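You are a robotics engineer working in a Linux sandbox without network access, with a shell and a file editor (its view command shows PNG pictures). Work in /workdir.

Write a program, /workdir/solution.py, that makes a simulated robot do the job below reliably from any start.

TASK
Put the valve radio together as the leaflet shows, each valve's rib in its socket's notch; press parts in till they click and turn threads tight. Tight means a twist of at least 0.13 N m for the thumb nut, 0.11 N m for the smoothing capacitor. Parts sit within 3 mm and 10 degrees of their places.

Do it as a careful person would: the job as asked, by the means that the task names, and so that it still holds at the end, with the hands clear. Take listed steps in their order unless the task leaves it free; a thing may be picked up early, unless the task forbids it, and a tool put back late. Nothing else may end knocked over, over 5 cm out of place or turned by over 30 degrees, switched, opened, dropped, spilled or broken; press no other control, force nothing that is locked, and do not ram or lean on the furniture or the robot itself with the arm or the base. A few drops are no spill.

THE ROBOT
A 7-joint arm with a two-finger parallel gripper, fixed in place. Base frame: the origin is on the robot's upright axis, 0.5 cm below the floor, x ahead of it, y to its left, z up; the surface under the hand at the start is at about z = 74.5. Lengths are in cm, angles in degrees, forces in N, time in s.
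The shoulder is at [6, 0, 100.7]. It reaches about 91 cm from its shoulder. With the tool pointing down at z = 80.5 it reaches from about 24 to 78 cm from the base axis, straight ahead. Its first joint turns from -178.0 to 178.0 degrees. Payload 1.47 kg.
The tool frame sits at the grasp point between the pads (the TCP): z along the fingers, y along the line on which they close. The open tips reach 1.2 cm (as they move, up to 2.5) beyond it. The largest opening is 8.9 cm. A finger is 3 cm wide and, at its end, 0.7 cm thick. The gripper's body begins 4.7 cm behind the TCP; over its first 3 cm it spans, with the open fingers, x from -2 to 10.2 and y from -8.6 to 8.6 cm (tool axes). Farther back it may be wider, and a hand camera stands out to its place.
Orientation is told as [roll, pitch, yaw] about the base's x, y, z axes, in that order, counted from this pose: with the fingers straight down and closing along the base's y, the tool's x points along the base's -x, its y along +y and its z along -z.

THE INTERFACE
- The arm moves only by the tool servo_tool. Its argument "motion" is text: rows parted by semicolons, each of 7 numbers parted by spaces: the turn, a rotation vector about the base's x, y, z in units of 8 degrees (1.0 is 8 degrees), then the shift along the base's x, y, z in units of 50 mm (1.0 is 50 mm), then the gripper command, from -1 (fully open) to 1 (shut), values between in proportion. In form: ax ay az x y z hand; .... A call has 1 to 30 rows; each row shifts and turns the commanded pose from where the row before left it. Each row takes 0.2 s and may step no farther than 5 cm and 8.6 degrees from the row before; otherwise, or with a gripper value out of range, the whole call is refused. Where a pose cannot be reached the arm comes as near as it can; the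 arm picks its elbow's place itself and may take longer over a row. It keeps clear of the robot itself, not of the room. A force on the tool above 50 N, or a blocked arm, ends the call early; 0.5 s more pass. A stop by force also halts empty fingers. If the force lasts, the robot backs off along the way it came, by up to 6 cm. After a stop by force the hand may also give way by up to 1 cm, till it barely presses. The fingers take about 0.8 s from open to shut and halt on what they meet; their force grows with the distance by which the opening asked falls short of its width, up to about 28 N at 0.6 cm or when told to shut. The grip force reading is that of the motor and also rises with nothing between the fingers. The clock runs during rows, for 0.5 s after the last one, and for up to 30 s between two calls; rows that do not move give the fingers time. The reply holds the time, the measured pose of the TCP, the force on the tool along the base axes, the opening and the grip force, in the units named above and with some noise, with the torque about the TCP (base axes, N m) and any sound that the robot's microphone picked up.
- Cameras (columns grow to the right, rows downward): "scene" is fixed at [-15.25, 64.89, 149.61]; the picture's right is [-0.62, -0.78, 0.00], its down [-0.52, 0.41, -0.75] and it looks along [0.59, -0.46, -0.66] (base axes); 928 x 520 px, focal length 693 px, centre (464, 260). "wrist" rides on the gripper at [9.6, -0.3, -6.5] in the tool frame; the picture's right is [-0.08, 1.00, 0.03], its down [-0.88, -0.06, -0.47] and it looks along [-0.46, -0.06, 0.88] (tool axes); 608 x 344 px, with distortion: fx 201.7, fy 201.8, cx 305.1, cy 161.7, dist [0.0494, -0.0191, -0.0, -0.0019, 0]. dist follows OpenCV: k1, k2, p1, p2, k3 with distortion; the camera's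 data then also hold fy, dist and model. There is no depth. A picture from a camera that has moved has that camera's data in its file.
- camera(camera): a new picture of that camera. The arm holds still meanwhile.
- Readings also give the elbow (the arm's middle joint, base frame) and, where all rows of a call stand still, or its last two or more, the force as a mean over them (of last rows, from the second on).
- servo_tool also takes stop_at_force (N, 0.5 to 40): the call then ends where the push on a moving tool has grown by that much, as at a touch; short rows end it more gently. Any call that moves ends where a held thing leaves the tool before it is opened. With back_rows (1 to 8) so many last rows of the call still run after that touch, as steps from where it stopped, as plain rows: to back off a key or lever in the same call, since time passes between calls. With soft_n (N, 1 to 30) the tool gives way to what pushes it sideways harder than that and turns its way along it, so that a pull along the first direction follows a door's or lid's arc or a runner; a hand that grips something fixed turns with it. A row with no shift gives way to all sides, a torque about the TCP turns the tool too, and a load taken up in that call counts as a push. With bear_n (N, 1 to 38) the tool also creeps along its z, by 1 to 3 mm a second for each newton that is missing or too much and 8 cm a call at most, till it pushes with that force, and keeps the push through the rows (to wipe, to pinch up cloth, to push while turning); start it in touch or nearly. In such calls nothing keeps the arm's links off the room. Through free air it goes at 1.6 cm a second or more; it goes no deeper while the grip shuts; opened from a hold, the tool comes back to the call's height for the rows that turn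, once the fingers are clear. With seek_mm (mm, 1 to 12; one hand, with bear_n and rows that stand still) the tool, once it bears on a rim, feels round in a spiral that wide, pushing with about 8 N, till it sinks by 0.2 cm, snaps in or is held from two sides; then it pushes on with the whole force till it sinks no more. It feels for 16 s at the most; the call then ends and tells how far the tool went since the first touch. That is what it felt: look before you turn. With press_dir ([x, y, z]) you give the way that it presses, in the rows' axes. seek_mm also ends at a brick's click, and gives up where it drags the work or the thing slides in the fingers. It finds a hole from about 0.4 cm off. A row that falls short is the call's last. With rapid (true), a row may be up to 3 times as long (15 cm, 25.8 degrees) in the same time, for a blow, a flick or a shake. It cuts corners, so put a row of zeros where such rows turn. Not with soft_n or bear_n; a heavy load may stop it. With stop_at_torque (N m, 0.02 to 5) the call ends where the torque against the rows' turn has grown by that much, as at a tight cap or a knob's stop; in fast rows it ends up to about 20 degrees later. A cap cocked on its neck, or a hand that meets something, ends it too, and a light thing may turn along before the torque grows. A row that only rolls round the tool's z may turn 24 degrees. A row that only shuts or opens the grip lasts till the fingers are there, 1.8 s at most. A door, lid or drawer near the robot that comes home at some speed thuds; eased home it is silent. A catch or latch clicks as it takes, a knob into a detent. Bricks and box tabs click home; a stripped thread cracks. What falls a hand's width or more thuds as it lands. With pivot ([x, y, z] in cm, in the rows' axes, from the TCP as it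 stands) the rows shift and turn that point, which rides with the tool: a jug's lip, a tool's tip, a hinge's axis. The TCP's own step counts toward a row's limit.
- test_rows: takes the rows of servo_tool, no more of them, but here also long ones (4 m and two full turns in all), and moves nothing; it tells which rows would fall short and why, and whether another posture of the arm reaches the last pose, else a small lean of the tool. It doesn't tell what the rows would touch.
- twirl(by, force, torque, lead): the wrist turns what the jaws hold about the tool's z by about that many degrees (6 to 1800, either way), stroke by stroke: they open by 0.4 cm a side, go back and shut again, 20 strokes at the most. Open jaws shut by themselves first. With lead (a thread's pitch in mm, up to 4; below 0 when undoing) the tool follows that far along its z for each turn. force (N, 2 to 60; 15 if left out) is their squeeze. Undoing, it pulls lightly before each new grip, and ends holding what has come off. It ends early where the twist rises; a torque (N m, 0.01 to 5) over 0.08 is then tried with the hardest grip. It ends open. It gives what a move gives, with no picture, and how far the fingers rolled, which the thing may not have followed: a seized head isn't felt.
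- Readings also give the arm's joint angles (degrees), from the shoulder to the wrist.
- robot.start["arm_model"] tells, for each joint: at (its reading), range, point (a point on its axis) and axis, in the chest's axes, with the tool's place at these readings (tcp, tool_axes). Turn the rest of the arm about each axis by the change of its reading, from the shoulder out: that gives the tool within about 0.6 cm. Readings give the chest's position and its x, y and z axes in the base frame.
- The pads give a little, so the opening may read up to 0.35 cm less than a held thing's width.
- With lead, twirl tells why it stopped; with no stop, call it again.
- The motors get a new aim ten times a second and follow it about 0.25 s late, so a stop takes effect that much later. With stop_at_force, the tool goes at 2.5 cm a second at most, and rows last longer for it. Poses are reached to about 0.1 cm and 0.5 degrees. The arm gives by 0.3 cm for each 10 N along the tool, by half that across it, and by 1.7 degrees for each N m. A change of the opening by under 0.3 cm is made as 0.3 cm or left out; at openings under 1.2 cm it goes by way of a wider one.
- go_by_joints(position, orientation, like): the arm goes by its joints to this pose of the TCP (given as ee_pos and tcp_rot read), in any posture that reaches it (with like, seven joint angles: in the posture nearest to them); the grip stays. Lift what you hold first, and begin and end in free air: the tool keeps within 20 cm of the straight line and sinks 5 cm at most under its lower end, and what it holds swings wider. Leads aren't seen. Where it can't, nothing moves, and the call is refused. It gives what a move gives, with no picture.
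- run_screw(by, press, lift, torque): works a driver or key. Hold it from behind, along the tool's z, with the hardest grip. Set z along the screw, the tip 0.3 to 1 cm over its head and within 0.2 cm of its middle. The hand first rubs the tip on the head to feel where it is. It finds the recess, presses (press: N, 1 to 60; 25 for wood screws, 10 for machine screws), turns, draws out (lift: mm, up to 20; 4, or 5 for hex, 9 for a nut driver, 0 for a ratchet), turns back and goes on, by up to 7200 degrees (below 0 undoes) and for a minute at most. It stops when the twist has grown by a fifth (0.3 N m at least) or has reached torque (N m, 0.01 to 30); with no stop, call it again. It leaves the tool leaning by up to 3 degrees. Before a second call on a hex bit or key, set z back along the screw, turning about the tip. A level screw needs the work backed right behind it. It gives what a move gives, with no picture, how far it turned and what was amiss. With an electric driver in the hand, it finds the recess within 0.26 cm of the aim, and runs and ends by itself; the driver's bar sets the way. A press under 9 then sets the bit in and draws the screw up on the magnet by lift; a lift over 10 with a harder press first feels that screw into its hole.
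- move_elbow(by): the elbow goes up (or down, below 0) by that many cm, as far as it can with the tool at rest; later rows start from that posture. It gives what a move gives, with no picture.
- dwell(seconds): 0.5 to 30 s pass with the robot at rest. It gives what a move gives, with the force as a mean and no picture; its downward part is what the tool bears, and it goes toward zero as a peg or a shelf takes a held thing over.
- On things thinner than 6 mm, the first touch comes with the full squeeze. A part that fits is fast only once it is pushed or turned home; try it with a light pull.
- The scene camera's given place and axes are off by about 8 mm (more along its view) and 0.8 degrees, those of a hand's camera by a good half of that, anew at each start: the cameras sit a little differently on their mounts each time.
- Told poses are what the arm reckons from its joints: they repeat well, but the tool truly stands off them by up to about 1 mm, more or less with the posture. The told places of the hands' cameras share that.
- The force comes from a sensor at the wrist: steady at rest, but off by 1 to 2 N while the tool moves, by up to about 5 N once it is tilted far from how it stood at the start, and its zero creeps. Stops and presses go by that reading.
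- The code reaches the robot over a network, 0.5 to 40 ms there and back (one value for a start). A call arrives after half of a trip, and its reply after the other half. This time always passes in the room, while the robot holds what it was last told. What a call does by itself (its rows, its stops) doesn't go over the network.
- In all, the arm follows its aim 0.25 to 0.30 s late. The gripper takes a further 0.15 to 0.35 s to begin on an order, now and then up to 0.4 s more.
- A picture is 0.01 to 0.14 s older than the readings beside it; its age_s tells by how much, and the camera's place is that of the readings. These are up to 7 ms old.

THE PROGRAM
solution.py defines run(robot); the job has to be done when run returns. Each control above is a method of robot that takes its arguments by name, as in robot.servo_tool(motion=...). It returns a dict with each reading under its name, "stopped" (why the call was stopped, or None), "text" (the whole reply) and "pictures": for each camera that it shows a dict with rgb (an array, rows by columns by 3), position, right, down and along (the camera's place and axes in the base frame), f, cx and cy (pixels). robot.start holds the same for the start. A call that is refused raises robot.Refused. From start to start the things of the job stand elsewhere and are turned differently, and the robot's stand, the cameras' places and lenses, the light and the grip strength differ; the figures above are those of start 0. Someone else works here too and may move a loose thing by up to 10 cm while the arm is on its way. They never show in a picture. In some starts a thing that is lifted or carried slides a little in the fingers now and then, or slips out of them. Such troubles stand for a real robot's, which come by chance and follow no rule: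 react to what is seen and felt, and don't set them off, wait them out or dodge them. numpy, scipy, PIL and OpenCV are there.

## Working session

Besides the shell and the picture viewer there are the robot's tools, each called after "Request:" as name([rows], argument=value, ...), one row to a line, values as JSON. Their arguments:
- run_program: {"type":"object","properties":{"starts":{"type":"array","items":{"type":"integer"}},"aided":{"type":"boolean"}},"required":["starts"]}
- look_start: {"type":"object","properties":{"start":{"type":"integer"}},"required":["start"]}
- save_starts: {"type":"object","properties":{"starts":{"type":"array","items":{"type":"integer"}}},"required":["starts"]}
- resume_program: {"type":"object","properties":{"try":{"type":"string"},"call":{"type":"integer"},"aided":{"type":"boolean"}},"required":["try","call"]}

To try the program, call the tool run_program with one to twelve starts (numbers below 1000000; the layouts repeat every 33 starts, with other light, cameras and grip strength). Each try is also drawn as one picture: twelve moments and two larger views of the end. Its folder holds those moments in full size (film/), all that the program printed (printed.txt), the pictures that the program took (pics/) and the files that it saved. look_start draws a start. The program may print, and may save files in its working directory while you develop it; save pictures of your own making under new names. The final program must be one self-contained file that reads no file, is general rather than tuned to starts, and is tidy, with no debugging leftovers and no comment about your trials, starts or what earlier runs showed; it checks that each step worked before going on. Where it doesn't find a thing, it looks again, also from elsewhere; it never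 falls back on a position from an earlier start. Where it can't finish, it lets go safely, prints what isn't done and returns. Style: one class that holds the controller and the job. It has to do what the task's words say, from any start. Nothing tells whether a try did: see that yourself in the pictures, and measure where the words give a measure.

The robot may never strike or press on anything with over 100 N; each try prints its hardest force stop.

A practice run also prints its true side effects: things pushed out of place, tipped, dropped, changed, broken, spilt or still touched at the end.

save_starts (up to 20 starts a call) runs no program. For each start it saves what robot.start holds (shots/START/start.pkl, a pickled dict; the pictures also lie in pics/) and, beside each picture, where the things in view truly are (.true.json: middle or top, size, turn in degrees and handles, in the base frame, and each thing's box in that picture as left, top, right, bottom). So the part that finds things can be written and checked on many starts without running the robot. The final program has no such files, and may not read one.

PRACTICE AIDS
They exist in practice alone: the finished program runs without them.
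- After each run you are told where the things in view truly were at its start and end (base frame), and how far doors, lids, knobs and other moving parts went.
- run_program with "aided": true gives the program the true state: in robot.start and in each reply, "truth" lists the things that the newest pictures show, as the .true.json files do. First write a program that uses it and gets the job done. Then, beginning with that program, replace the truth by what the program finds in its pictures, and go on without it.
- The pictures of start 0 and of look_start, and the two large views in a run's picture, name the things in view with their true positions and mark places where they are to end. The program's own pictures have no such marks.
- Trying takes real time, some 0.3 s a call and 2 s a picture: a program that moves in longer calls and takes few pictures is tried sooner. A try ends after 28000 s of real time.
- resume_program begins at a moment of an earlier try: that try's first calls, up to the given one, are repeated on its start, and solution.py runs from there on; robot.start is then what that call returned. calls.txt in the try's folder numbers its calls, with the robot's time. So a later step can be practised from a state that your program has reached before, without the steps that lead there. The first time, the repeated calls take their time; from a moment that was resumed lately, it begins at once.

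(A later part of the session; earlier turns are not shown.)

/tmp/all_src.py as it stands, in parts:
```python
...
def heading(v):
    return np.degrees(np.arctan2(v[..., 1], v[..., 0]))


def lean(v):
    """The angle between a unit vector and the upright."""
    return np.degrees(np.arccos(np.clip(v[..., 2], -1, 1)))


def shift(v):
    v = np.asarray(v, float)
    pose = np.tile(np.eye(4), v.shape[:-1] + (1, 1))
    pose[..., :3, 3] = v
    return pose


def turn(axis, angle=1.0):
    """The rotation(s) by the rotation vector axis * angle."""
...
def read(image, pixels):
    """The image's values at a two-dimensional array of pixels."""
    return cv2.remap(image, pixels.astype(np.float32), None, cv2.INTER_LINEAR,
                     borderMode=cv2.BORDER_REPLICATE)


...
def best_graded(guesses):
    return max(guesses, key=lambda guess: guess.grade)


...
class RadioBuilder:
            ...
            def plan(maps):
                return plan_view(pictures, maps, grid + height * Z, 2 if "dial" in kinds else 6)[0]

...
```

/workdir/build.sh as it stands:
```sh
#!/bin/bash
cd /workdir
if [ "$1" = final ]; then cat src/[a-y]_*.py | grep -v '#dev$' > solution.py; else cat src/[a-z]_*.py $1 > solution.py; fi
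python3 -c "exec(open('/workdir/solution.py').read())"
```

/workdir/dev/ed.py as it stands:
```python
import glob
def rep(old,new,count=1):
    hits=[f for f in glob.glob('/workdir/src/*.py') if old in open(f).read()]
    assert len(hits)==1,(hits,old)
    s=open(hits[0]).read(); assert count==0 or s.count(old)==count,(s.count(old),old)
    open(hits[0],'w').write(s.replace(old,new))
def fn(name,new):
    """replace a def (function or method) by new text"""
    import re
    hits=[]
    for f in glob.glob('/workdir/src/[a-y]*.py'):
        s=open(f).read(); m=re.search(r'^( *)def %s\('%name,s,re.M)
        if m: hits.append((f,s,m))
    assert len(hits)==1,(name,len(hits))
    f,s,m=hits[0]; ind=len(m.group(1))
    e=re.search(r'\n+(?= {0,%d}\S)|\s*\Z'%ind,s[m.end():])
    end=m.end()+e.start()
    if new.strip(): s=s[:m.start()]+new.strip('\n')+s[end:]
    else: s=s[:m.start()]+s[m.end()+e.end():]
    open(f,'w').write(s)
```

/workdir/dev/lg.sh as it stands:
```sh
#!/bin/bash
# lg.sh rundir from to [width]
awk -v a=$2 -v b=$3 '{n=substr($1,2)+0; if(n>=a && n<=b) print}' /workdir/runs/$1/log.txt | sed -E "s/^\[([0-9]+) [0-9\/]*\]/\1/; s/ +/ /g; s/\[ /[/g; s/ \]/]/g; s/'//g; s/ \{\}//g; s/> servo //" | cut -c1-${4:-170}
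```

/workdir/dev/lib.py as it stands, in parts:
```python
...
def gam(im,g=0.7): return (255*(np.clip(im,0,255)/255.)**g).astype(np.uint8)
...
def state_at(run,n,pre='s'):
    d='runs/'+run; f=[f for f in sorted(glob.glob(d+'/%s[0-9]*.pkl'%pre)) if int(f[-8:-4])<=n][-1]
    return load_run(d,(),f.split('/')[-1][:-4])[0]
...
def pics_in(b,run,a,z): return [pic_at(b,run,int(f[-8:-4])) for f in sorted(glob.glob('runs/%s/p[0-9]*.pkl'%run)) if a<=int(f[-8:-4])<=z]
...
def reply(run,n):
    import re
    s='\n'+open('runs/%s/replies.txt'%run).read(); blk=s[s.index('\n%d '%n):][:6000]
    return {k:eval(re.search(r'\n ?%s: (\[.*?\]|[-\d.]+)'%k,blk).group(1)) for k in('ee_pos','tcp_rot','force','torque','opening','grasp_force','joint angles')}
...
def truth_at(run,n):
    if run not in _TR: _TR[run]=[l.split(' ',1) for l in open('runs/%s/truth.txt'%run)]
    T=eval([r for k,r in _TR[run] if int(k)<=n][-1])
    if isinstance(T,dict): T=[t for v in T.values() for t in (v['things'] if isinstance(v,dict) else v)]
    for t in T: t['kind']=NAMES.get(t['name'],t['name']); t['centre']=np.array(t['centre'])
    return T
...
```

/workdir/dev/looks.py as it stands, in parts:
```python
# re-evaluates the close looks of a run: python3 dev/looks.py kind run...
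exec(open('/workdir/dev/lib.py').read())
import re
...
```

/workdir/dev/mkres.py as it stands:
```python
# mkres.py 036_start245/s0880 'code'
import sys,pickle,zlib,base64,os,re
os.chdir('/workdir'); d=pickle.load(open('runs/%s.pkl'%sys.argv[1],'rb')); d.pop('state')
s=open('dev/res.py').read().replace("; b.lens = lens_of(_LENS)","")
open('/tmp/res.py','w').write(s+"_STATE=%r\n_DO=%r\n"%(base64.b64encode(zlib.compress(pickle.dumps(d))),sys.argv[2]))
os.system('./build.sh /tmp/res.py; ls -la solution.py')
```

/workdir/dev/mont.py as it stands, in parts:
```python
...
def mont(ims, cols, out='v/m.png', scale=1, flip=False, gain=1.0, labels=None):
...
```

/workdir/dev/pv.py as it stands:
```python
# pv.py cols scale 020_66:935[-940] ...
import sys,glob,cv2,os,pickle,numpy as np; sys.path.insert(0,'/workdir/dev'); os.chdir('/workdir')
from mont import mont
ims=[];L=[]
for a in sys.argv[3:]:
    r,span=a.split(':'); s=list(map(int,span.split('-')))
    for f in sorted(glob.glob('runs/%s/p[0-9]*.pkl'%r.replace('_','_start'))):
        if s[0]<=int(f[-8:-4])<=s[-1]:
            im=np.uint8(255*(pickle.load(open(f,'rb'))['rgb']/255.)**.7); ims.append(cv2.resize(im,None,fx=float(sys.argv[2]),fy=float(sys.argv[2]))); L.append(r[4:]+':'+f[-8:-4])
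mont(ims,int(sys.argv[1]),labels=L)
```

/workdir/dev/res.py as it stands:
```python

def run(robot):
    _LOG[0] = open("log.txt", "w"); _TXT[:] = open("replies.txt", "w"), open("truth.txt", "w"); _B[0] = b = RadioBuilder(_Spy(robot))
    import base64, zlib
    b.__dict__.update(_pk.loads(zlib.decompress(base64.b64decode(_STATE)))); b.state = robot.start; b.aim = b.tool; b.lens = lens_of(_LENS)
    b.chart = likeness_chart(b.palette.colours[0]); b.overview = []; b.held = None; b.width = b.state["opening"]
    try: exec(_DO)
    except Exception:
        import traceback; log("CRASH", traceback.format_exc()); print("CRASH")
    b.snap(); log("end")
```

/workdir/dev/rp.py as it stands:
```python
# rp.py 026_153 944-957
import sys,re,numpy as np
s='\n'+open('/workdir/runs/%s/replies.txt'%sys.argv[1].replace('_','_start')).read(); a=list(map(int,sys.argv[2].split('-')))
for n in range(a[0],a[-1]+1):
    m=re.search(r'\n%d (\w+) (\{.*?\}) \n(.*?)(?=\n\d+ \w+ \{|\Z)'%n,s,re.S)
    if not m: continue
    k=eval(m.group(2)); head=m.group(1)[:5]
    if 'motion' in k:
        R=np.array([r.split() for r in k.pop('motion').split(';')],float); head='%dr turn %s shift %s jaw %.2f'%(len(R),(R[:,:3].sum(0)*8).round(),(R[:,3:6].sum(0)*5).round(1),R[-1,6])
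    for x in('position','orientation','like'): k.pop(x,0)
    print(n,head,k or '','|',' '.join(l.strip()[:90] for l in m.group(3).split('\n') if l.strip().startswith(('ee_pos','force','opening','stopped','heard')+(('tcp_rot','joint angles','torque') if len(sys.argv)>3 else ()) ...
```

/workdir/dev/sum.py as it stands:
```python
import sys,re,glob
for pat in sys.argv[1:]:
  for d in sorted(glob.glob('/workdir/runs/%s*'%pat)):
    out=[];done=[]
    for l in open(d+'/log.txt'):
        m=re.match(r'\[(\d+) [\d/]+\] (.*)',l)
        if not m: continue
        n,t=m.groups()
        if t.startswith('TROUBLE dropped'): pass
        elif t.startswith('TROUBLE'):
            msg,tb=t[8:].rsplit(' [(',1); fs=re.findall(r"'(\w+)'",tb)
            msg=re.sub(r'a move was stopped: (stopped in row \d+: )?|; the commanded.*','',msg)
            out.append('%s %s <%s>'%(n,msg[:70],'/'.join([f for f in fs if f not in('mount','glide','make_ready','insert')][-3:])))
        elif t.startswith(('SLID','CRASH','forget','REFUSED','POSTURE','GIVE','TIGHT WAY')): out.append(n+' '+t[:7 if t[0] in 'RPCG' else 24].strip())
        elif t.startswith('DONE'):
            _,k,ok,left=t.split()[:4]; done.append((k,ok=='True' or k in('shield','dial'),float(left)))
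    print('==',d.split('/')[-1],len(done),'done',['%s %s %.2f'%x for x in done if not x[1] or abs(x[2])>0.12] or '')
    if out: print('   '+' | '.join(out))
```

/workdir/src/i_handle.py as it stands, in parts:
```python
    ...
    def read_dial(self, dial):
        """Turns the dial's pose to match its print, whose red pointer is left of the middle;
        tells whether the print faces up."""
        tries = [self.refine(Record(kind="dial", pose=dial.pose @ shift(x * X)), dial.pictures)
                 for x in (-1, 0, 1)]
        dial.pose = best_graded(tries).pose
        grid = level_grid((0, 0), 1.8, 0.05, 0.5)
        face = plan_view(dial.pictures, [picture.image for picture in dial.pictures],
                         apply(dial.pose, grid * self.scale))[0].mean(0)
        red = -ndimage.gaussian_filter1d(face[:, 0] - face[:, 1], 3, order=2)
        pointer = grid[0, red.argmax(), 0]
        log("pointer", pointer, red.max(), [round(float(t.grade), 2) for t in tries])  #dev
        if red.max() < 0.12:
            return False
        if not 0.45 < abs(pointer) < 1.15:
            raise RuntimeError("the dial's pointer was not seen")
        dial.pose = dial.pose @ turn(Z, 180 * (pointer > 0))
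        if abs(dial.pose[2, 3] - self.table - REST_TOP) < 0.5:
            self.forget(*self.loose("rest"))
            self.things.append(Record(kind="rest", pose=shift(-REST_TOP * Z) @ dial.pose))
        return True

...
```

```bash
cd /workdir && dev/lg.sh 038_start245 0 200 200; rm -f v/m.png; python3 dev/pv.py 4 0.6 038_245:0-70
```

```text
6 look dial [(0.4, 0.6, 9)] [48.22 -7.68 74.97] 
6 pointer 1.5 0.01 [0.59, 0.59, 0.52]
6 plan dial 18.51 lean 9.32 0.0 to [36.5 46.17 74.61] 0.0
10 last look 0.75 [-0.06 -0.04]
12 lift 9.0 4.0 7.91 0.0
16 put down -0.08
24 look dial [(0.56, 0.6, 0)] [36.45 46.13 74.77] 
24 pointer -1.55 0.01 [0.48, 0.52, 0.43]
24 MARGINS (1.0, 0.25)
24 MARGINS (0.7, 0.1)
24 MARGINS (0.6, -0.1)
24 MARGINS (0.6, -0.35)
24 TROUBLE there is no way to grip the dial
29 chassis 0.61 0.83 [-0. -0.03] 0.05
35 look dial [(0.6, 0.75, 0)] [36.53 46.16 74.8] 
35 pointer 1.55 0.02 [0.52, 0.66, 0.5]
35 plan dial 10.1 lean 39.7 68.0 to [14.55 55.51 86.33] 108.0
41 last look 0.75 [0.01 -0.07]
43 lift 0.0 1.8 0.0 0.0
45 z 88.07 F [-0.6 1.3 1.4] T [-0.17 0.08 -0.19] open 0.16 {stopped: stopped in row 5: the held thing left the tool; the commanded pose is now the measured one}
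45 TROUBLE a move was stopped: stopped in row 5: the held thing left the tool; the commanded pose is now the measured one
51 chassis 0.52 0.77 [0.05 0.01] -0.06
60 stock dial 0.67 [36.62 46.02 74.67] 2.9
66 look dial [(0.54, 0.74, 0)] [36.63 46.03 74.76] 
66 pointer 0.5 0.02 [0.64, 0.89, 0.73]
66 plan dial 10.75 lean 39.8 68.0 to [49.22 48.67 86.33] 108.0
70 last look 0.67 [0.01 -0.01]
72 lift 0.0 1.8 0.0 0.0
77 z 91.47 F [-4.3 4.1 -1.3] T [0.33 0.3 -0.58] open 4.49 {stopped: stopped in row 9: the force on the tool passed its limit at 50 N (the readings are from after the stop); the commanded pose is now t
77 TROUBLE a move was stopped: stopped in row 9: the force on the tool passed its limit at 50 N (the readings are from after the stop); the commanded pose is now the measured one
78 end
```

View /workdir/v/m.png

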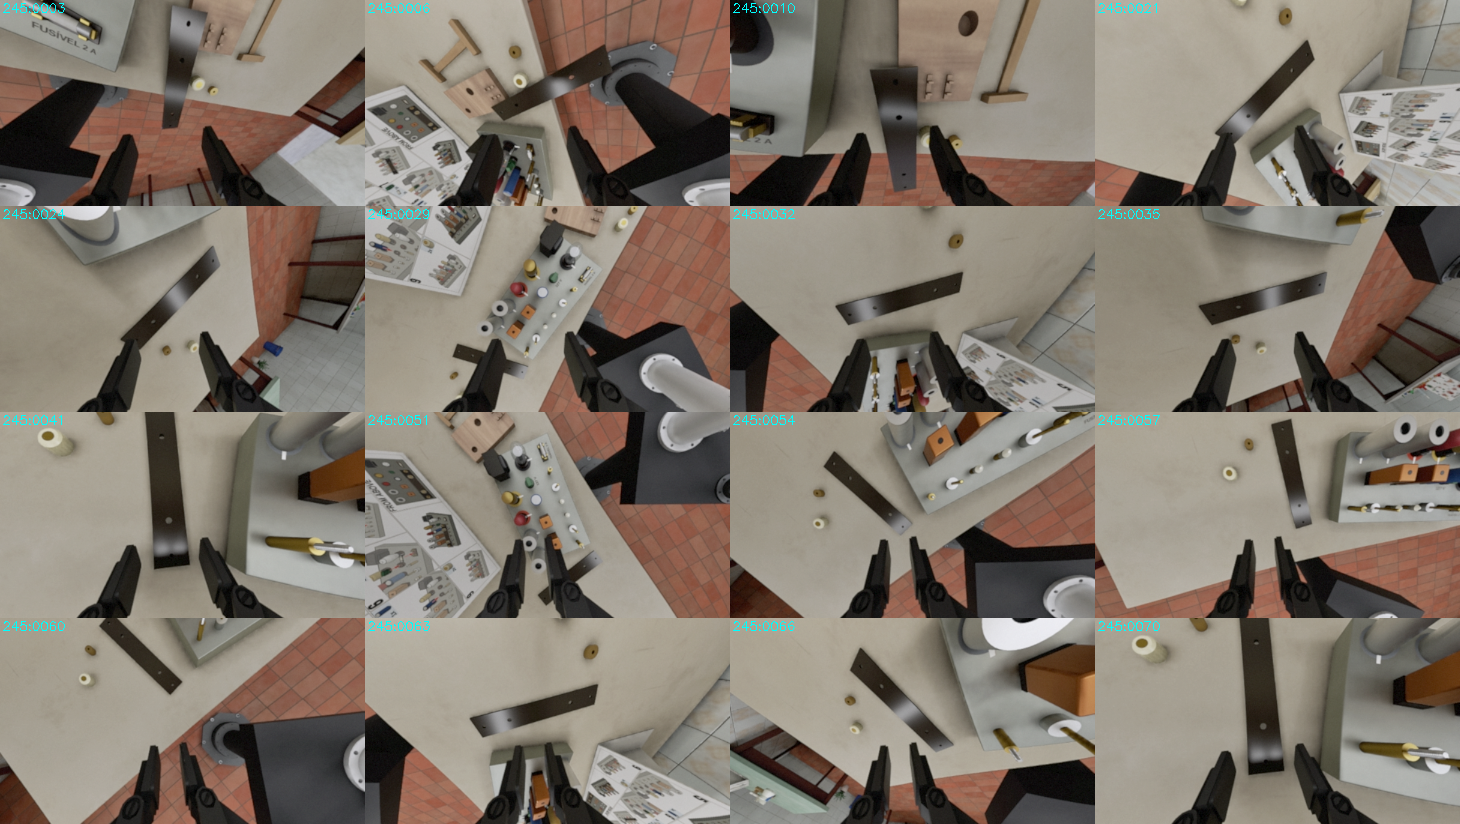

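```bash
cd /workdir && python3 dev/rp.py 038_245 42-45 | cut -c1-190;  python3 dev/rp.py 038_245 71-77 | cut -c1-190; cat > /tmp/t.py <<'EOF'
exec(open('/workdir/dev/lib.py').read())
r='038_start245'
for n in (24,70,76,78):
    print(n,[{k:v for k,v in t.items() if k not in('name','kind','box')} for t in truth_at(r,n) if t['kind']=='dial'], reply(r,n))
b=state_at(r,66); fs=sorted(glob.glob('runs/%s/film/*'%r)); print(fs[-4:])
mont([gam(p.image) for p in pics_in(b,r,75,78)]+[cv2.imread(f)[...,::-1] for f in fs[-2:]],2)
EOF
rm -f v/m.png; python3 /tmp/t.py
```

```text
42 8r turn [-0.  0.  0.] shift [ 1.5  1.2 -2.3] jaw -0.32 {'stop_at_force': 6.0} | ee_pos: [29.44, 40.34, 77.46] force: [-0.2, 0.7, 1.9] opening: 5.88
43 1r turn [0. 0. 0.] shift [0. 0. 0.] jaw 1.00  | ee_pos: [29.35, 40.36, 77.47] force: [-0.2, 0.7, 1.8] opening: 4.49
44 3r turn [0. 0. 0.] shift [0. 0. 3.] jaw 1.00  | ee_pos: [29.42, 40.28, 80.42] force: [0.0, 0.7, 1.2] opening: 4.49
45 30r turn [ 33.  92. -83.] shift [-9.4 12.9 21.4] jaw 1.00  | ee_pos: [28.32, 41.85, 88.07] force: [-0.6, 1.3, 1.4] opening: 0.16 stopped in row 5: the held thing left the tool; the comman
71 8r turn [0. 0. 0.] shift [ 1.5  1.2 -2.3] jaw -0.32 {'stop_at_force': 6.0} | ee_pos: [29.47, 40.17, 77.38] force: [-0.3, 0.6, 1.9] opening: 5.88
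72 1r turn [0. 0. 0.] shift [0. 0. 0.] jaw 1.00  | ee_pos: [29.48, 40.14, 77.38] force: [-0.1, 0.7, 1.8] opening: 4.49
73 3r turn [0. 0. 0.] shift [0. 0. 3.] jaw 1.00  | ee_pos: [29.51, 40.12, 80.44] force: [0.0, 0.9, 1.0] opening: 4.49
74 30r turn [-91. -69.  51.] shift [11.   6.6 18.3] jaw 1.00  | ee_pos: [40.47, 46.86, 98.64] force: [-2.1, 2.4, 0.3] opening: 4.49
75 10r turn [-36.  -6.   6.] shift [ 3.1  1.9 -2.5] jaw 1.00  | ee_pos: [43.62, 48.79, 96.13] force: [-2.5, 2.8, 0.2] opening: 4.49
77 30r turn [ -0. -59.  -0.] shift [-18.6  -0.  -13.4] jaw 1.00  | ee_pos: [41.17, 48.75, 91.47] force: [-4.3, 4.1, -1.3] opening: 4.49 stopped in row 9: the force on the tool passed its limTraceback (most recent call last):
  File "/tmp/t.py", line 4, in <module>
    print(n,[{k:v for k,v in t.items() if k not in('name','kind','box')} for t in truth_at(r,n) if t['kind']=='dial'], reply(r,n))
                                                                                                                       ~~~~~^^^^^
  File "<string>", line 74, in reply
ValueError: substring not found
```

View /workdir/v/m.png

```text
The path /workdir/v/m.png does not exist. Please provide a valid path.
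```

```bash
cd /workdir && sed -i 's/, reply(r,n))/, reply(r,n-1))/' /tmp/t.py; rm -f v/m.png; python3 /tmp/t.py
```

```text
24 [] {'ee_pos': [43.3, 47.59, 86.96], 'tcp_rot': [22.9, 5.6, 96.3], 'force': [2.2, -0.2, -0.2], 'torque': [0.04, 0.32, -0.07], 'opening': 5.88, 'grasp_force': 0.1, 'joint angles': [47.6, 54.0, -0.5, 51.0, 11.3, 95.9, 131.1]}
70 [{'centre': array([36.6, 46.1, 74.8]), 'size': [24.4, 4.5, 0.5], 'yaw': 39.0, 'tilt': 180, 'foot_top_z': [74.6, 75.1]}] {'ee_pos': [28.01, 38.96, 79.72], 'tcp_rot': [-0.1, 39.8, -140.9], 'force': [-0.1, 0.7, 1.8], 'torque': [-0.17, 0.14, -0.11], 'opening': 5.88, 'grasp_force': 0.1, 'joint angles': [58.5, 8.4, 1.5, 143.1, -125.1, 16.3, 142.3]}
76 [{'centre': array([48.9, 49. , 88.2]), 'size': [24.4, 4.5, 0.5], 'yaw': 2.0, 'tilt': 72, 'foot_top_z': [76.6, 99.9]}] {'ee_pos': [43.62, 48.79, 96.13], 'tcp_rot': [0.3, -68.1, -0.4], 'force': [-2.5, 2.8, 0.2], 'torque': [-0.14, 0.02, -0.44], 'opening': 4.49, 'grasp_force': 27.4, 'joint angles': [62.0, 20.2, 8.1, 111.6, -87.9, 62.5, -53.3]}
78 [{'centre': array([50.7, 48.9, 90.9]), 'size': [24.4, 4.5, 0.5], 'yaw': 1.0, 'tilt': 19, 'foot_top_z': [86.6, 95.2]}] {'ee_pos': [41.17, 48.75, 91.47], 'tcp_rot': [179.3, -59.4, -179.6], 'force': [-4.3, 4.1, -1.3], 'torque': [0.33, 0.3, -0.58], 'opening': 4.49, 'grasp_force': 27.7, 'joint angles': [81.3, 54.2, -4.7, 103.4, -110.3, 110.7, -22.5]}
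['runs/038_start245/film/08_1705s.png', 'runs/038_start245/film/09_1705s.png', 'runs/038_start245/film/10_1775s.png', 'runs/038_start245/film/11_1775s.png']
```

View /workdir/v/m.png

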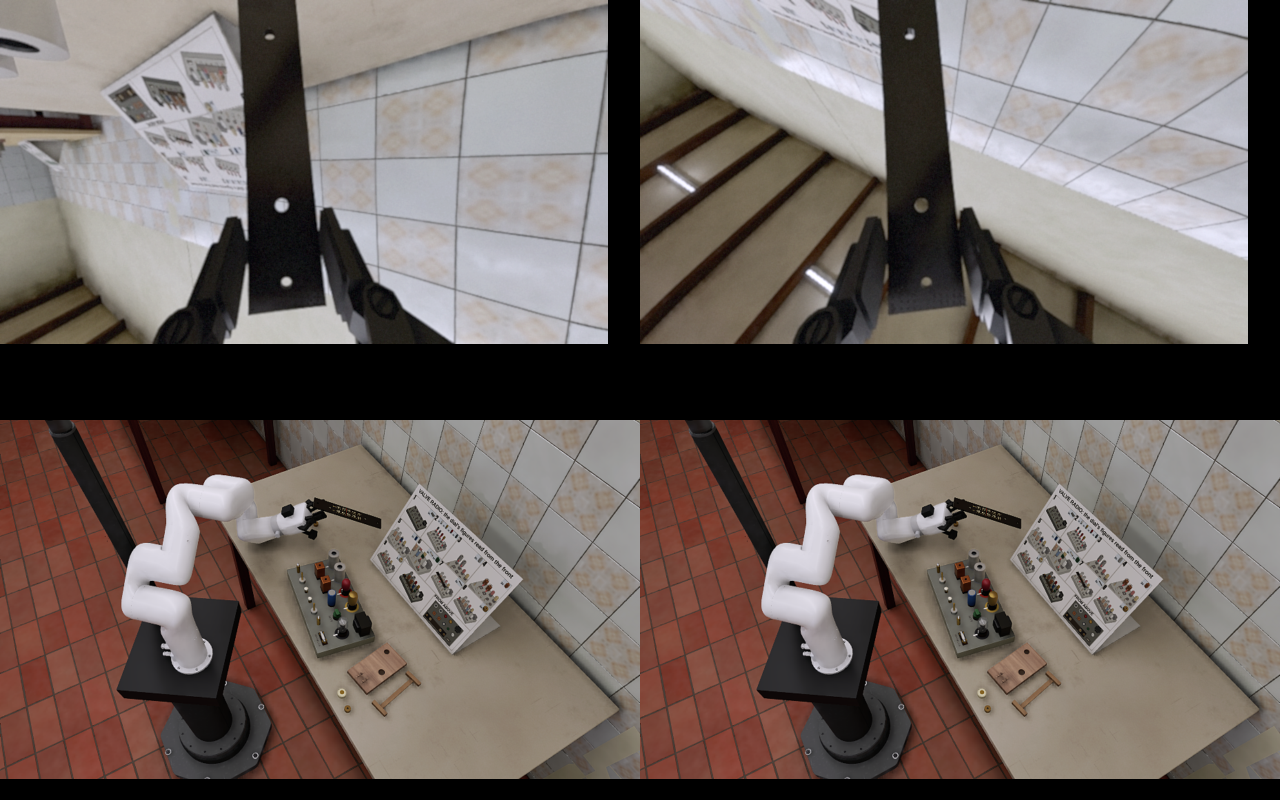

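```bash
cd /workdir && grep -A14 "^77 " runs/038_start245/replies.txt | cut -c1-2200 | tr ';' '\n' | cut -c1-200 | head -60; grep -n "def turn_over" -A32 solution.py | cut -c1-130
```

```text
77 servo_tool {'motion': '-0.00337 -0.90988 -0.00401 -0.06895 -0.00068 -0.13431 1.00000
 -0.00337 -0.90988 -0.00401 -0.06895 -0.00068 -0.13431 1.00000
 -0.00337 -0.90988 -0.00401 -0.06895 -0.00068 -0.13431 1.00000
 -0.00337 -0.90988 -0.00401 -0.06895 -0.00068 -0.13431 1.00000
 -0.00337 -0.90988 -0.00401 -0.06895 -0.00068 -0.13431 1.00000
 -0.00337 -0.90988 -0.00401 -0.06895 -0.00068 -0.13431 1.00000
 -0.00337 -0.90988 -0.00401 -0.06895 -0.00068 -0.13431 1.00000
 -0.00337 -0.90988 -0.00401 -0.06895 -0.00068 -0.13431 1.00000
 -0.00337 -0.90988 -0.00401 -0.06895 -0.00068 -0.13431 1.00000
 -0.00337 -0.90988 -0.00401 -0.06895 -0.00068 -0.13431 1.00000
 -0.00337 -0.90988 -0.00401 -0.06895 -0.00068 -0.13431 1.00000
 0.00000 0.02169 0.00000 -0.16569 0.00000 -0.04968 1.00000
 0.00000 0.02169 0.00000 -0.16569 0.00000 -0.04968 1.00000
 0.00000 0.02169 0.00000 -0.16569 0.00000 -0.04968 1.00000
 0.00000 0.06508 0.00000 -0.16586 0.00000 -0.05712 1.00000
 0.00000 0.06508 0.00000 -0.16586 0.00000 -0.05712 1.00000
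 0.00000 0.06508 0.00000 -0.16586 0.00000 -0.05712 1.00000
 0.00000 0.10847 0.00000 -0.16372 0.00000 -0.06317 1.00000
 0.00000 0.10847 0.00000 -0.16372 0.00000 -0.06317 1.00000
 0.00000 0.10847 0.00000 -0.16372 0.00000 -0.06317 1.00000
 0.00000 0.15186 0.00000 -0.15889 0.00000 -0.06737 1.00000
 0.00000 0.15186 0.00000 -0.15889 0.00000 -0.06737 1.00000
 0.00000 0.15186 0.00000 -0.15889 0.00000 -0.06737 1.00000
 0.00000 0.19525 0.00000 -0.15091 0.00000 -0.06936 1.00000
 0.00000 0.19525 0.00000 -0.15091 0.00000 -0.06936 1.00000
 0.00000 0.19525 0.00000 -0.15091 0.00000 -0.06936 1.00000
 0.00000 0.23864 0.00000 -0.13927 0.00000 -0.06896 1.00000
 0.00000 0.23864 0.00000 -0.13927 0.00000 -0.06896 1.00000
 0.00000 0.23864 0.00000 -0.13927 0.00000 -0.06896 1.00000
 0.00000 0.28202 0.00000 -0.12342 0.00000 -0.06625 1.00000'} 
 t: 1775.2
ee_pos: [41.17, 48.75, 91.47]
tcp_rot: [179.3, -59.4, -179.6]
force: [-4.3, 4.1, -1.3]
torque: [0.33, 0.3, -0.58]
opening: 4.49
grasp_force: 27.7
joint angles: [81.3, 54.2, -4.7, 103.4, -110.3, 110.7, -22.5]
elbow: [10.48, 26.5, 113.62]
joints allow a turn about the tool's z of: [230.0, -150.0]
the wrist leant on something, up to 36 N
chest position: [-0.0, 0.01, 100.69]
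chest axes: [[1.0, 0.0, 0.0], [0.0, 1.0, 0.0001], [0.0, -0.0001, 1.0]]
stops so far: 1, the hardest at 50 N
1871:    def turn_over(self, dial):
1872-        """Takes the dial by one end, stands it on the other and lets it down on its other face,
1873-        while it swivels between the pads. Tells whether an end was free for that."""
1874-        pinch, shares = shift(np.multiply((9.5, 0, 0.25), self.scale)), np.linspace(0, 1, 12)
1875-        slant, bite = combos((40, 45, 50), (0.1, 0.3, 0.6, 1.0))
1876-        grips = self.grips(HANDLING["dial"].width, 0, 0, slant, bite, 1.5 - bite, 0.3 / bite)
1877-        grips.poses = pinch @ grips.poses
1878-        arc = (shift(np.outer(3 * shares - 16, X)) @ turn(Y, 69 * shares - 72)
1879-               @ shift((13 * self.scale, 0, 0.5)) @ turn(X, 180))
1880-        way = arc @ pinch @ turn(Y, 69 * shares + 63 * shares ** 2) @ inv(pinch)
1881-        goals = self.free_spots(dial, np.eye(4))
1882-        for pose in way[5::6]:
1883-            joints, reached = inverse(self.arm, goals.poses @ pose @ grips.poses[0])
1884-            goals.costs += np.where(reached, strain(joints), np.inf)
1885-        goals.poses = goals.poses @ way[0]
1886-        for dial.pose in dial.pose @ turn(Z, (180, 0)):
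1887-            plan = self.plan_transfer(dial, grips, goals, MARGINS[0])
1888-            if plan:
1889-                self.take(dial, plan)
1890-                flat = plan.goal @ inv(way[0])
1891-                self.travel(shift(2 * Z) @ plan.leave.pose, plan.leave.joints)
1892-                self.check_grip(); self.snap()  #dev
1893-                self.check_grip()
1894-                self.glide(*(flat @ way @ dial.grip), step=1.0)
1895-                self.snap()  #dev
1896-                self.feel_to(shift(-1.5 * Z) @ self.aim, 4)
1897-                dial.pose = flat
1898-                self.let_go(dial, 1.4)
1899-                return True
1900-        return False
1901-
1902-    # ---- mounting
1903-
```

```bash
cd /workdir && cat > /tmp/e.py <<'EOF'
exec(open('/workdir/dev/ed.py').read())
rep('''flat @ way @ dial.grip''','''flat @ way @ plan.grip''')
rep('''(0.1, 0.3, 0.6, 1.0))''','''(0.16, 0.3, 0.6, 1.0))''')
rep('''        dial.pose = best_graded(tries).pose
''','''        dial.pose = best_graded(tries).pose
        if dial.pose[2, 3] < self.table + 0.4 and lean(dial.pose[:3, 2]) < 5:
            dial.pose = shift([*dial.pose[:2, 3], self.table]) @ turn(Z, heading(dial.pose[:3, 0]))
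''')
EOF
python3 /tmp/e.py; sed -n '1011,1013p' runs/038_start245/calls.txt; python3 dev/mkres.py 038_start245/s0024 'b.setbacks=1; b.failures=[]
for k in range(3):
    try:
        if k: b.recover()
        b.mount(*STEPS[12]); break
    except RuntimeError as e: log("TROUBLE",e); b.setbacks+=1'
```

```text
1011 1683.0 s servo_tool
1012 1683.0 s camera
1013 1688.1 s servo_tool
-rw-r--r-- 1 agent agent 754374 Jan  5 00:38 solution.py
```

Request:
resume_program(try="038_start245", call=1012, aided=true)

```text
start 245: the program ran to its end; ended at 1783 s after 57 calls; force stops 0; side effects: none; picture: runs/039_start245/film.png
truly, at the start (base frame, cm): radio chassis middle [46.5, 21.2, 79.0], turned -67.0 degrees; round shield middle [25.9, 48.4, 77.7], turned -139.0 degrees; round shield middle [42.2, 46.4, 77.7], turned -157.0 degrees; dial plate middle [68.7, -7.6, 76.1], turned 47.0 degrees; grey radio valve middle [26.8, 25.0, 75.8], turned 108.0 degrees; grey radio valve middle [60.0, 30.3, 75.8], turned 176.0 degrees; red radio valve middle [28.7, 40.4, 75.9], turned -167.0 degrees; gold radio valve middle [14.1, 50.6, 76.1], turned 64.0 degrees; clear radio valve middle [17.5, 42.9, 76.2], turned 63.0 degrees; square coil can middle [22.0, 37.4, 76.0], turned 30.0 degrees; cream knob middle [51.0, -6.7, 75.5], turned 23.0 degrees; thumb nut middle [54.6, -13.2, 75.2], turned -95.0 degrees; square coil can middle [50.0, 63.6, 76.0], turned 44.0 degrees; cream knob middle [31.6, 59.8, 75.5], turned 108.0 degrees; thumb nut middle [38.9, 58.4, 75.2], turned 104.0 degrees; smoothing capacitor middle [76.3, 9.9, 75.9], turned -70.0 degrees
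truly, at the end (base frame, cm): radio chassis middle [46.5, 21.3, 79.0], turned -67.0 degrees; round shield middle [49.3, 30.8, 81.5], turned -165.0 degrees; round shield middle [47.0, 36.4, 81.5], turned -167.0 degrees; dial plate middle [24.4, 51.9, 74.8], turned 160.0 degrees; red radio valve middle [51.7, 25.3, 81.6], turned -66.0 degrees; gold radio valve middle [54.1, 19.8, 81.9], turned -70.0 degrees; clear radio valve middle [51.5, 9.7, 82.4], turned -66.0 degrees; square coil can middle [42.7, 31.3, 81.3], turned 24.0 degrees; cream knob middle [52.7, -8.8, 75.5], turned 44.0 degrees; thumb nut middle [54.6, -13.2, 75.2], turned -95.0 degrees; square coil can middle [45.1, 25.8, 81.3], turned 23.0 degrees; cream knob middle [31.6, 59.8, 75.5], turned 108.0 degrees; thumb nut middle [38.9, 58.4, 75.2], turned 104.0 degrees; smoothing capacitor middle [47.5, 20.2, 81.6], turned 94.0 degrees; voltage link middle [49.6, 15.4, 80.0], turned -67.0 degrees; cartridge fuse middle [45.9, 7.1, 79.6], turned 113.0 degrees
```

```bash
cd /workdir && dev/lg.sh 039_start245 0 200 200; rm -f v/m.png; python3 dev/pv.py 4 0.6 039_245:0-60
```

```text
6 look dial [(0.57, 0.72, 0)] [36.51 46.12 74.76] 
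6 pointer 1.0 0.02 [0.62, 0.62, 0.78]
6 plan dial 8.85 lean 40.0 68.0 to [14.55 55.51 86.33] 108.0
10 last look 0.79 [0.01 0.01]
12 lift 0.0 1.8 0.0 0.0
28 look dial [(0.63, 0.68, 0)] [24.41 51.86 74.75] 
34 look dial [(0.67, 0.86, 5)] [24.45 51.85 74.62] 
34 pointer 0.75 0.38 [0.82, 0.86, 0.82]
34 MARGINS (1.0, 0.25)
34 MARGINS (0.7, 0.1)
34 MARGINS (0.6, -0.1)
34 MARGINS (0.6, -0.35)
34 TROUBLE there is no way to grip the dial
39 chassis 0.61 0.82 [-0. -0.02] 0.04
45 look dial [(0.68, 0.84, 5)] [24.46 51.83 74.64] 
45 pointer 0.75 0.43 [0.6, 0.82, 0.81]
45 MARGINS (1.0, 0.25)
45 MARGINS (0.7, 0.1)
45 MARGINS (0.6, -0.1)
45 MARGINS (0.6, -0.35)
45 TROUBLE there is no way to grip the dial
50 chassis 0.62 0.83 [-0.05 0.01] -0.04
56 look dial [(0.68, 0.83, 5)] [24.47 51.83 74.65] 
56 pointer -0.75 0.46 [0.75, 0.81, 0.77]
56 MARGINS (1.0, 0.25)
56 MARGINS (0.7, 0.1)
56 MARGINS (0.6, -0.1)
56 MARGINS (0.6, -0.35)
56 TROUBLE there is no way to grip the dial
57 end
```

View /workdir/v/m.png

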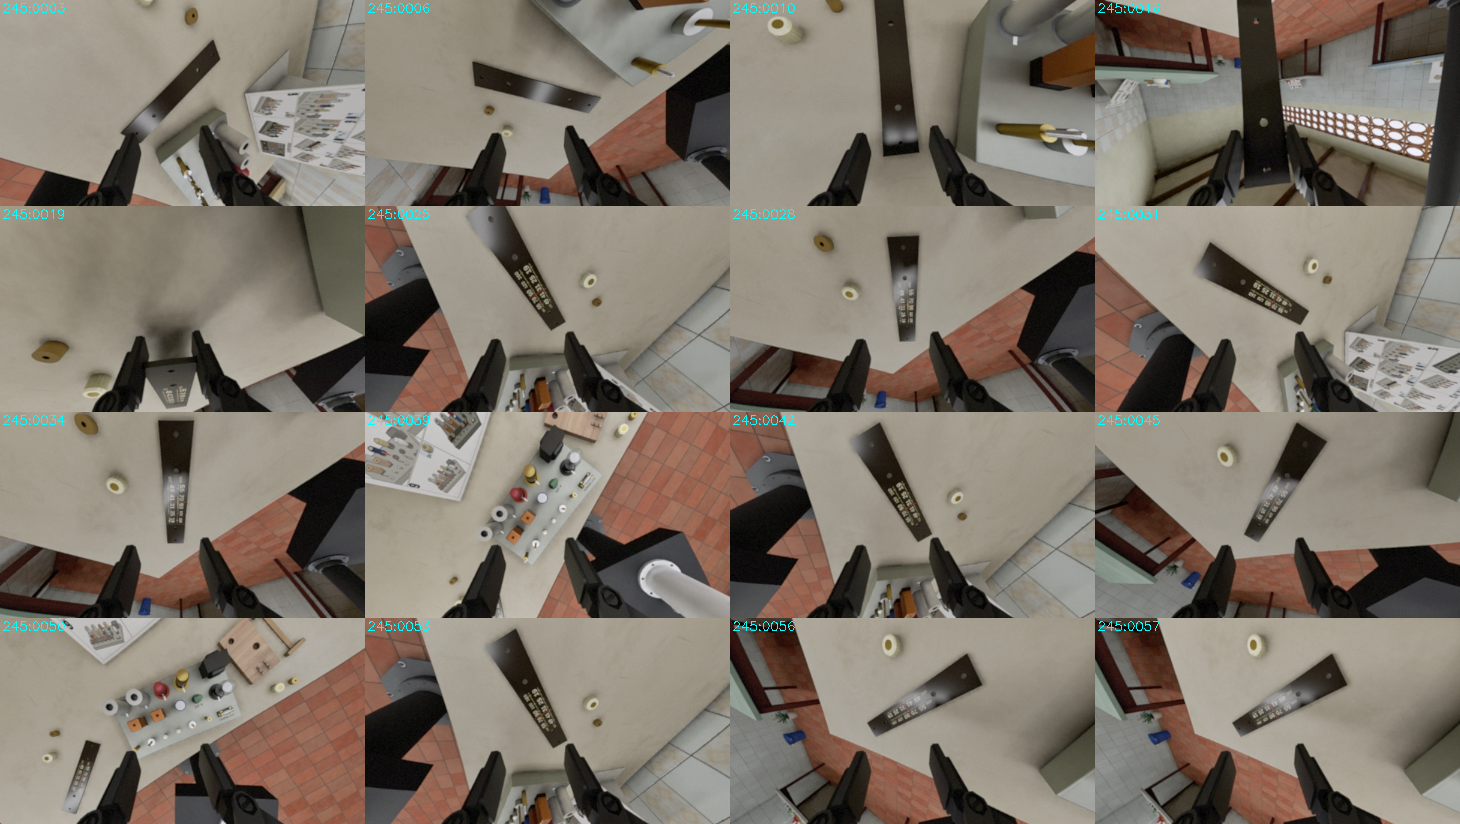

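```bash
cd /workdir && cat > /tmp/e.py <<'EOF'
exec(open('/workdir/dev/ed.py').read())
rep('''self.table + 0.4 and lean(dial.pose[:3, 2]) < 5:''','''self.table + 0.35 and abs(dial.pose[2, 0]) < 0.04:''')
rep('''red.max() < 0.12''','''red.max() < 0.08''')
EOF
python3 /tmp/e.py; sed -n '1045,1047p' runs/039_start245/calls.txt; python3 dev/mkres.py 039_start245/s0034 'b.setbacks=1; b.failures=[]
for k in range(3):
    try:
        if k: b.recover()
        b.mount(*STEPS[12]); break
    except RuntimeError as e: log("TROUBLE",e); b.setbacks+=1
for s in STEPS[13:]: b.attempt(b.mount,*s)
b.withdraw(); b.check_chassis()'
```

```text
1045 1740.8 s servo_tool
1046 1740.8 s camera
1047 1746.0 s servo_tool
-rw-r--r-- 1 agent agent 754457 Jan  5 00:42 solution.py
```

Request:
resume_program(try="039_start245", call=1046, aided=true)

```text
start 245: the program ran to its end; ended at 2278 s after 236 calls; force stops 0; side effects: none; picture: runs/040_start245/film.png
truly, at the start (base frame, cm): radio chassis middle [46.5, 21.2, 79.0], turned -67.0 degrees; round shield middle [25.9, 48.4, 77.7], turned -139.0 degrees; round shield middle [42.2, 46.4, 77.7], turned -157.0 degrees; dial plate middle [68.7, -7.6, 76.1], turned 47.0 degrees; grey radio valve middle [26.8, 25.0, 75.8], turned 108.0 degrees; grey radio valve middle [60.0, 30.3, 75.8], turned 176.0 degrees; red radio valve middle [28.7, 40.4, 75.9], turned -167.0 degrees; gold radio valve middle [14.1, 50.6, 76.1], turned 64.0 degrees; clear radio valve middle [17.5, 42.9, 76.2], turned 63.0 degrees; square coil can middle [22.0, 37.4, 76.0], turned 30.0 degrees; cream knob middle [51.0, -6.7, 75.5], turned 23.0 degrees; thumb nut middle [54.6, -13.2, 75.2], turned -95.0 degrees; square coil can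 middle [50.0, 63.6, 76.0], turned 44.0 degrees; cream knob middle [31.6, 59.8, 75.5], turned 108.0 degrees; thumb nut middle [38.9, 58.4, 75.2], turned 104.0 degrees; smoothing capacitor middle [76.3, 9.9, 75.9], turned -70.0 degrees
truly, at the end (base frame, cm): radio chassis middle [46.5, 21.2, 79.0], turned -67.0 degrees; round shield middle [49.3, 30.8, 81.5], turned -165.0 degrees; round shield middle [46.9, 36.3, 81.5], turned -167.0 degrees; dial plate middle [39.7, 22.5, 81.8], turned -67.0 degrees; grey radio valve middle [49.2, 30.8, 81.1], turned -69.0 degrees; grey radio valve middle [46.8, 36.3, 81.1], turned -68.0 degrees; red radio valve middle [51.7, 25.3, 81.6], turned -66.0 degrees; gold radio valve middle [54.1, 19.8, 81.9], turned -70.0 degrees; clear radio valve middle [51.5, 9.7, 82.4], turned -66.0 degrees; square coil can middle [42.7, 31.2, 81.3], turned 24.0 degrees; cream knob middle [37.2, 28.2, 83.1], turned 75.0 degrees; thumb nut middle [35.4, 32.4, 82.6], turned 118.0 degrees; square coil can middle [45.1, 25.7, 81.3], turned 23.0 degrees; cream knob middle [42.2, 16.5, 83.1], turned 61.0 degrees; thumb nut middle [44.0, 12.4, 82.6], turned -148.0 degrees; smoothing capacitor middle [47.5, 20.2, 81.6], turned 94.0 degrees
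```

```bash
cd /workdir && dev/lg.sh 040_start245 0 40 200; python3 dev/sum.py 040; rm -f v/m.png; python3 dev/pv.py 1 1.5 040_245:$(ls runs/040_start245/p0*.pkl | tail -1 | sed 's/.*p0*\([0-9]*\).pkl/\1/')
```

```text
6 look dial [(0.68, 0.84, 5)] [24.47 51.83 74.63] 
6 pointer 0.75 0.57 [0.76, 0.82, 0.74]
6 plan dial 7.16 lean 0.0 0.0 to [39.68 22.37 81.52] 0.0
10 last look 0.8 [0.04 0.05]
12 lift 0.0 1.8 0.0 0.0
18 in hand dial 0.8 0.91 [0.07 -0.01 0.05] [0.03 -0.12 -0.05]
18 chassis 0.35 0.74 [-0.04 -0.04] -0.22
20 LEFT dial 0.02 of 1.9
28 top at -0.05
29 DONE dial False -0.05
36 look rest [(0.63, 0.41, 0)] [68.44 -7.37 75.19] 
== 040_start245 5 done 
```

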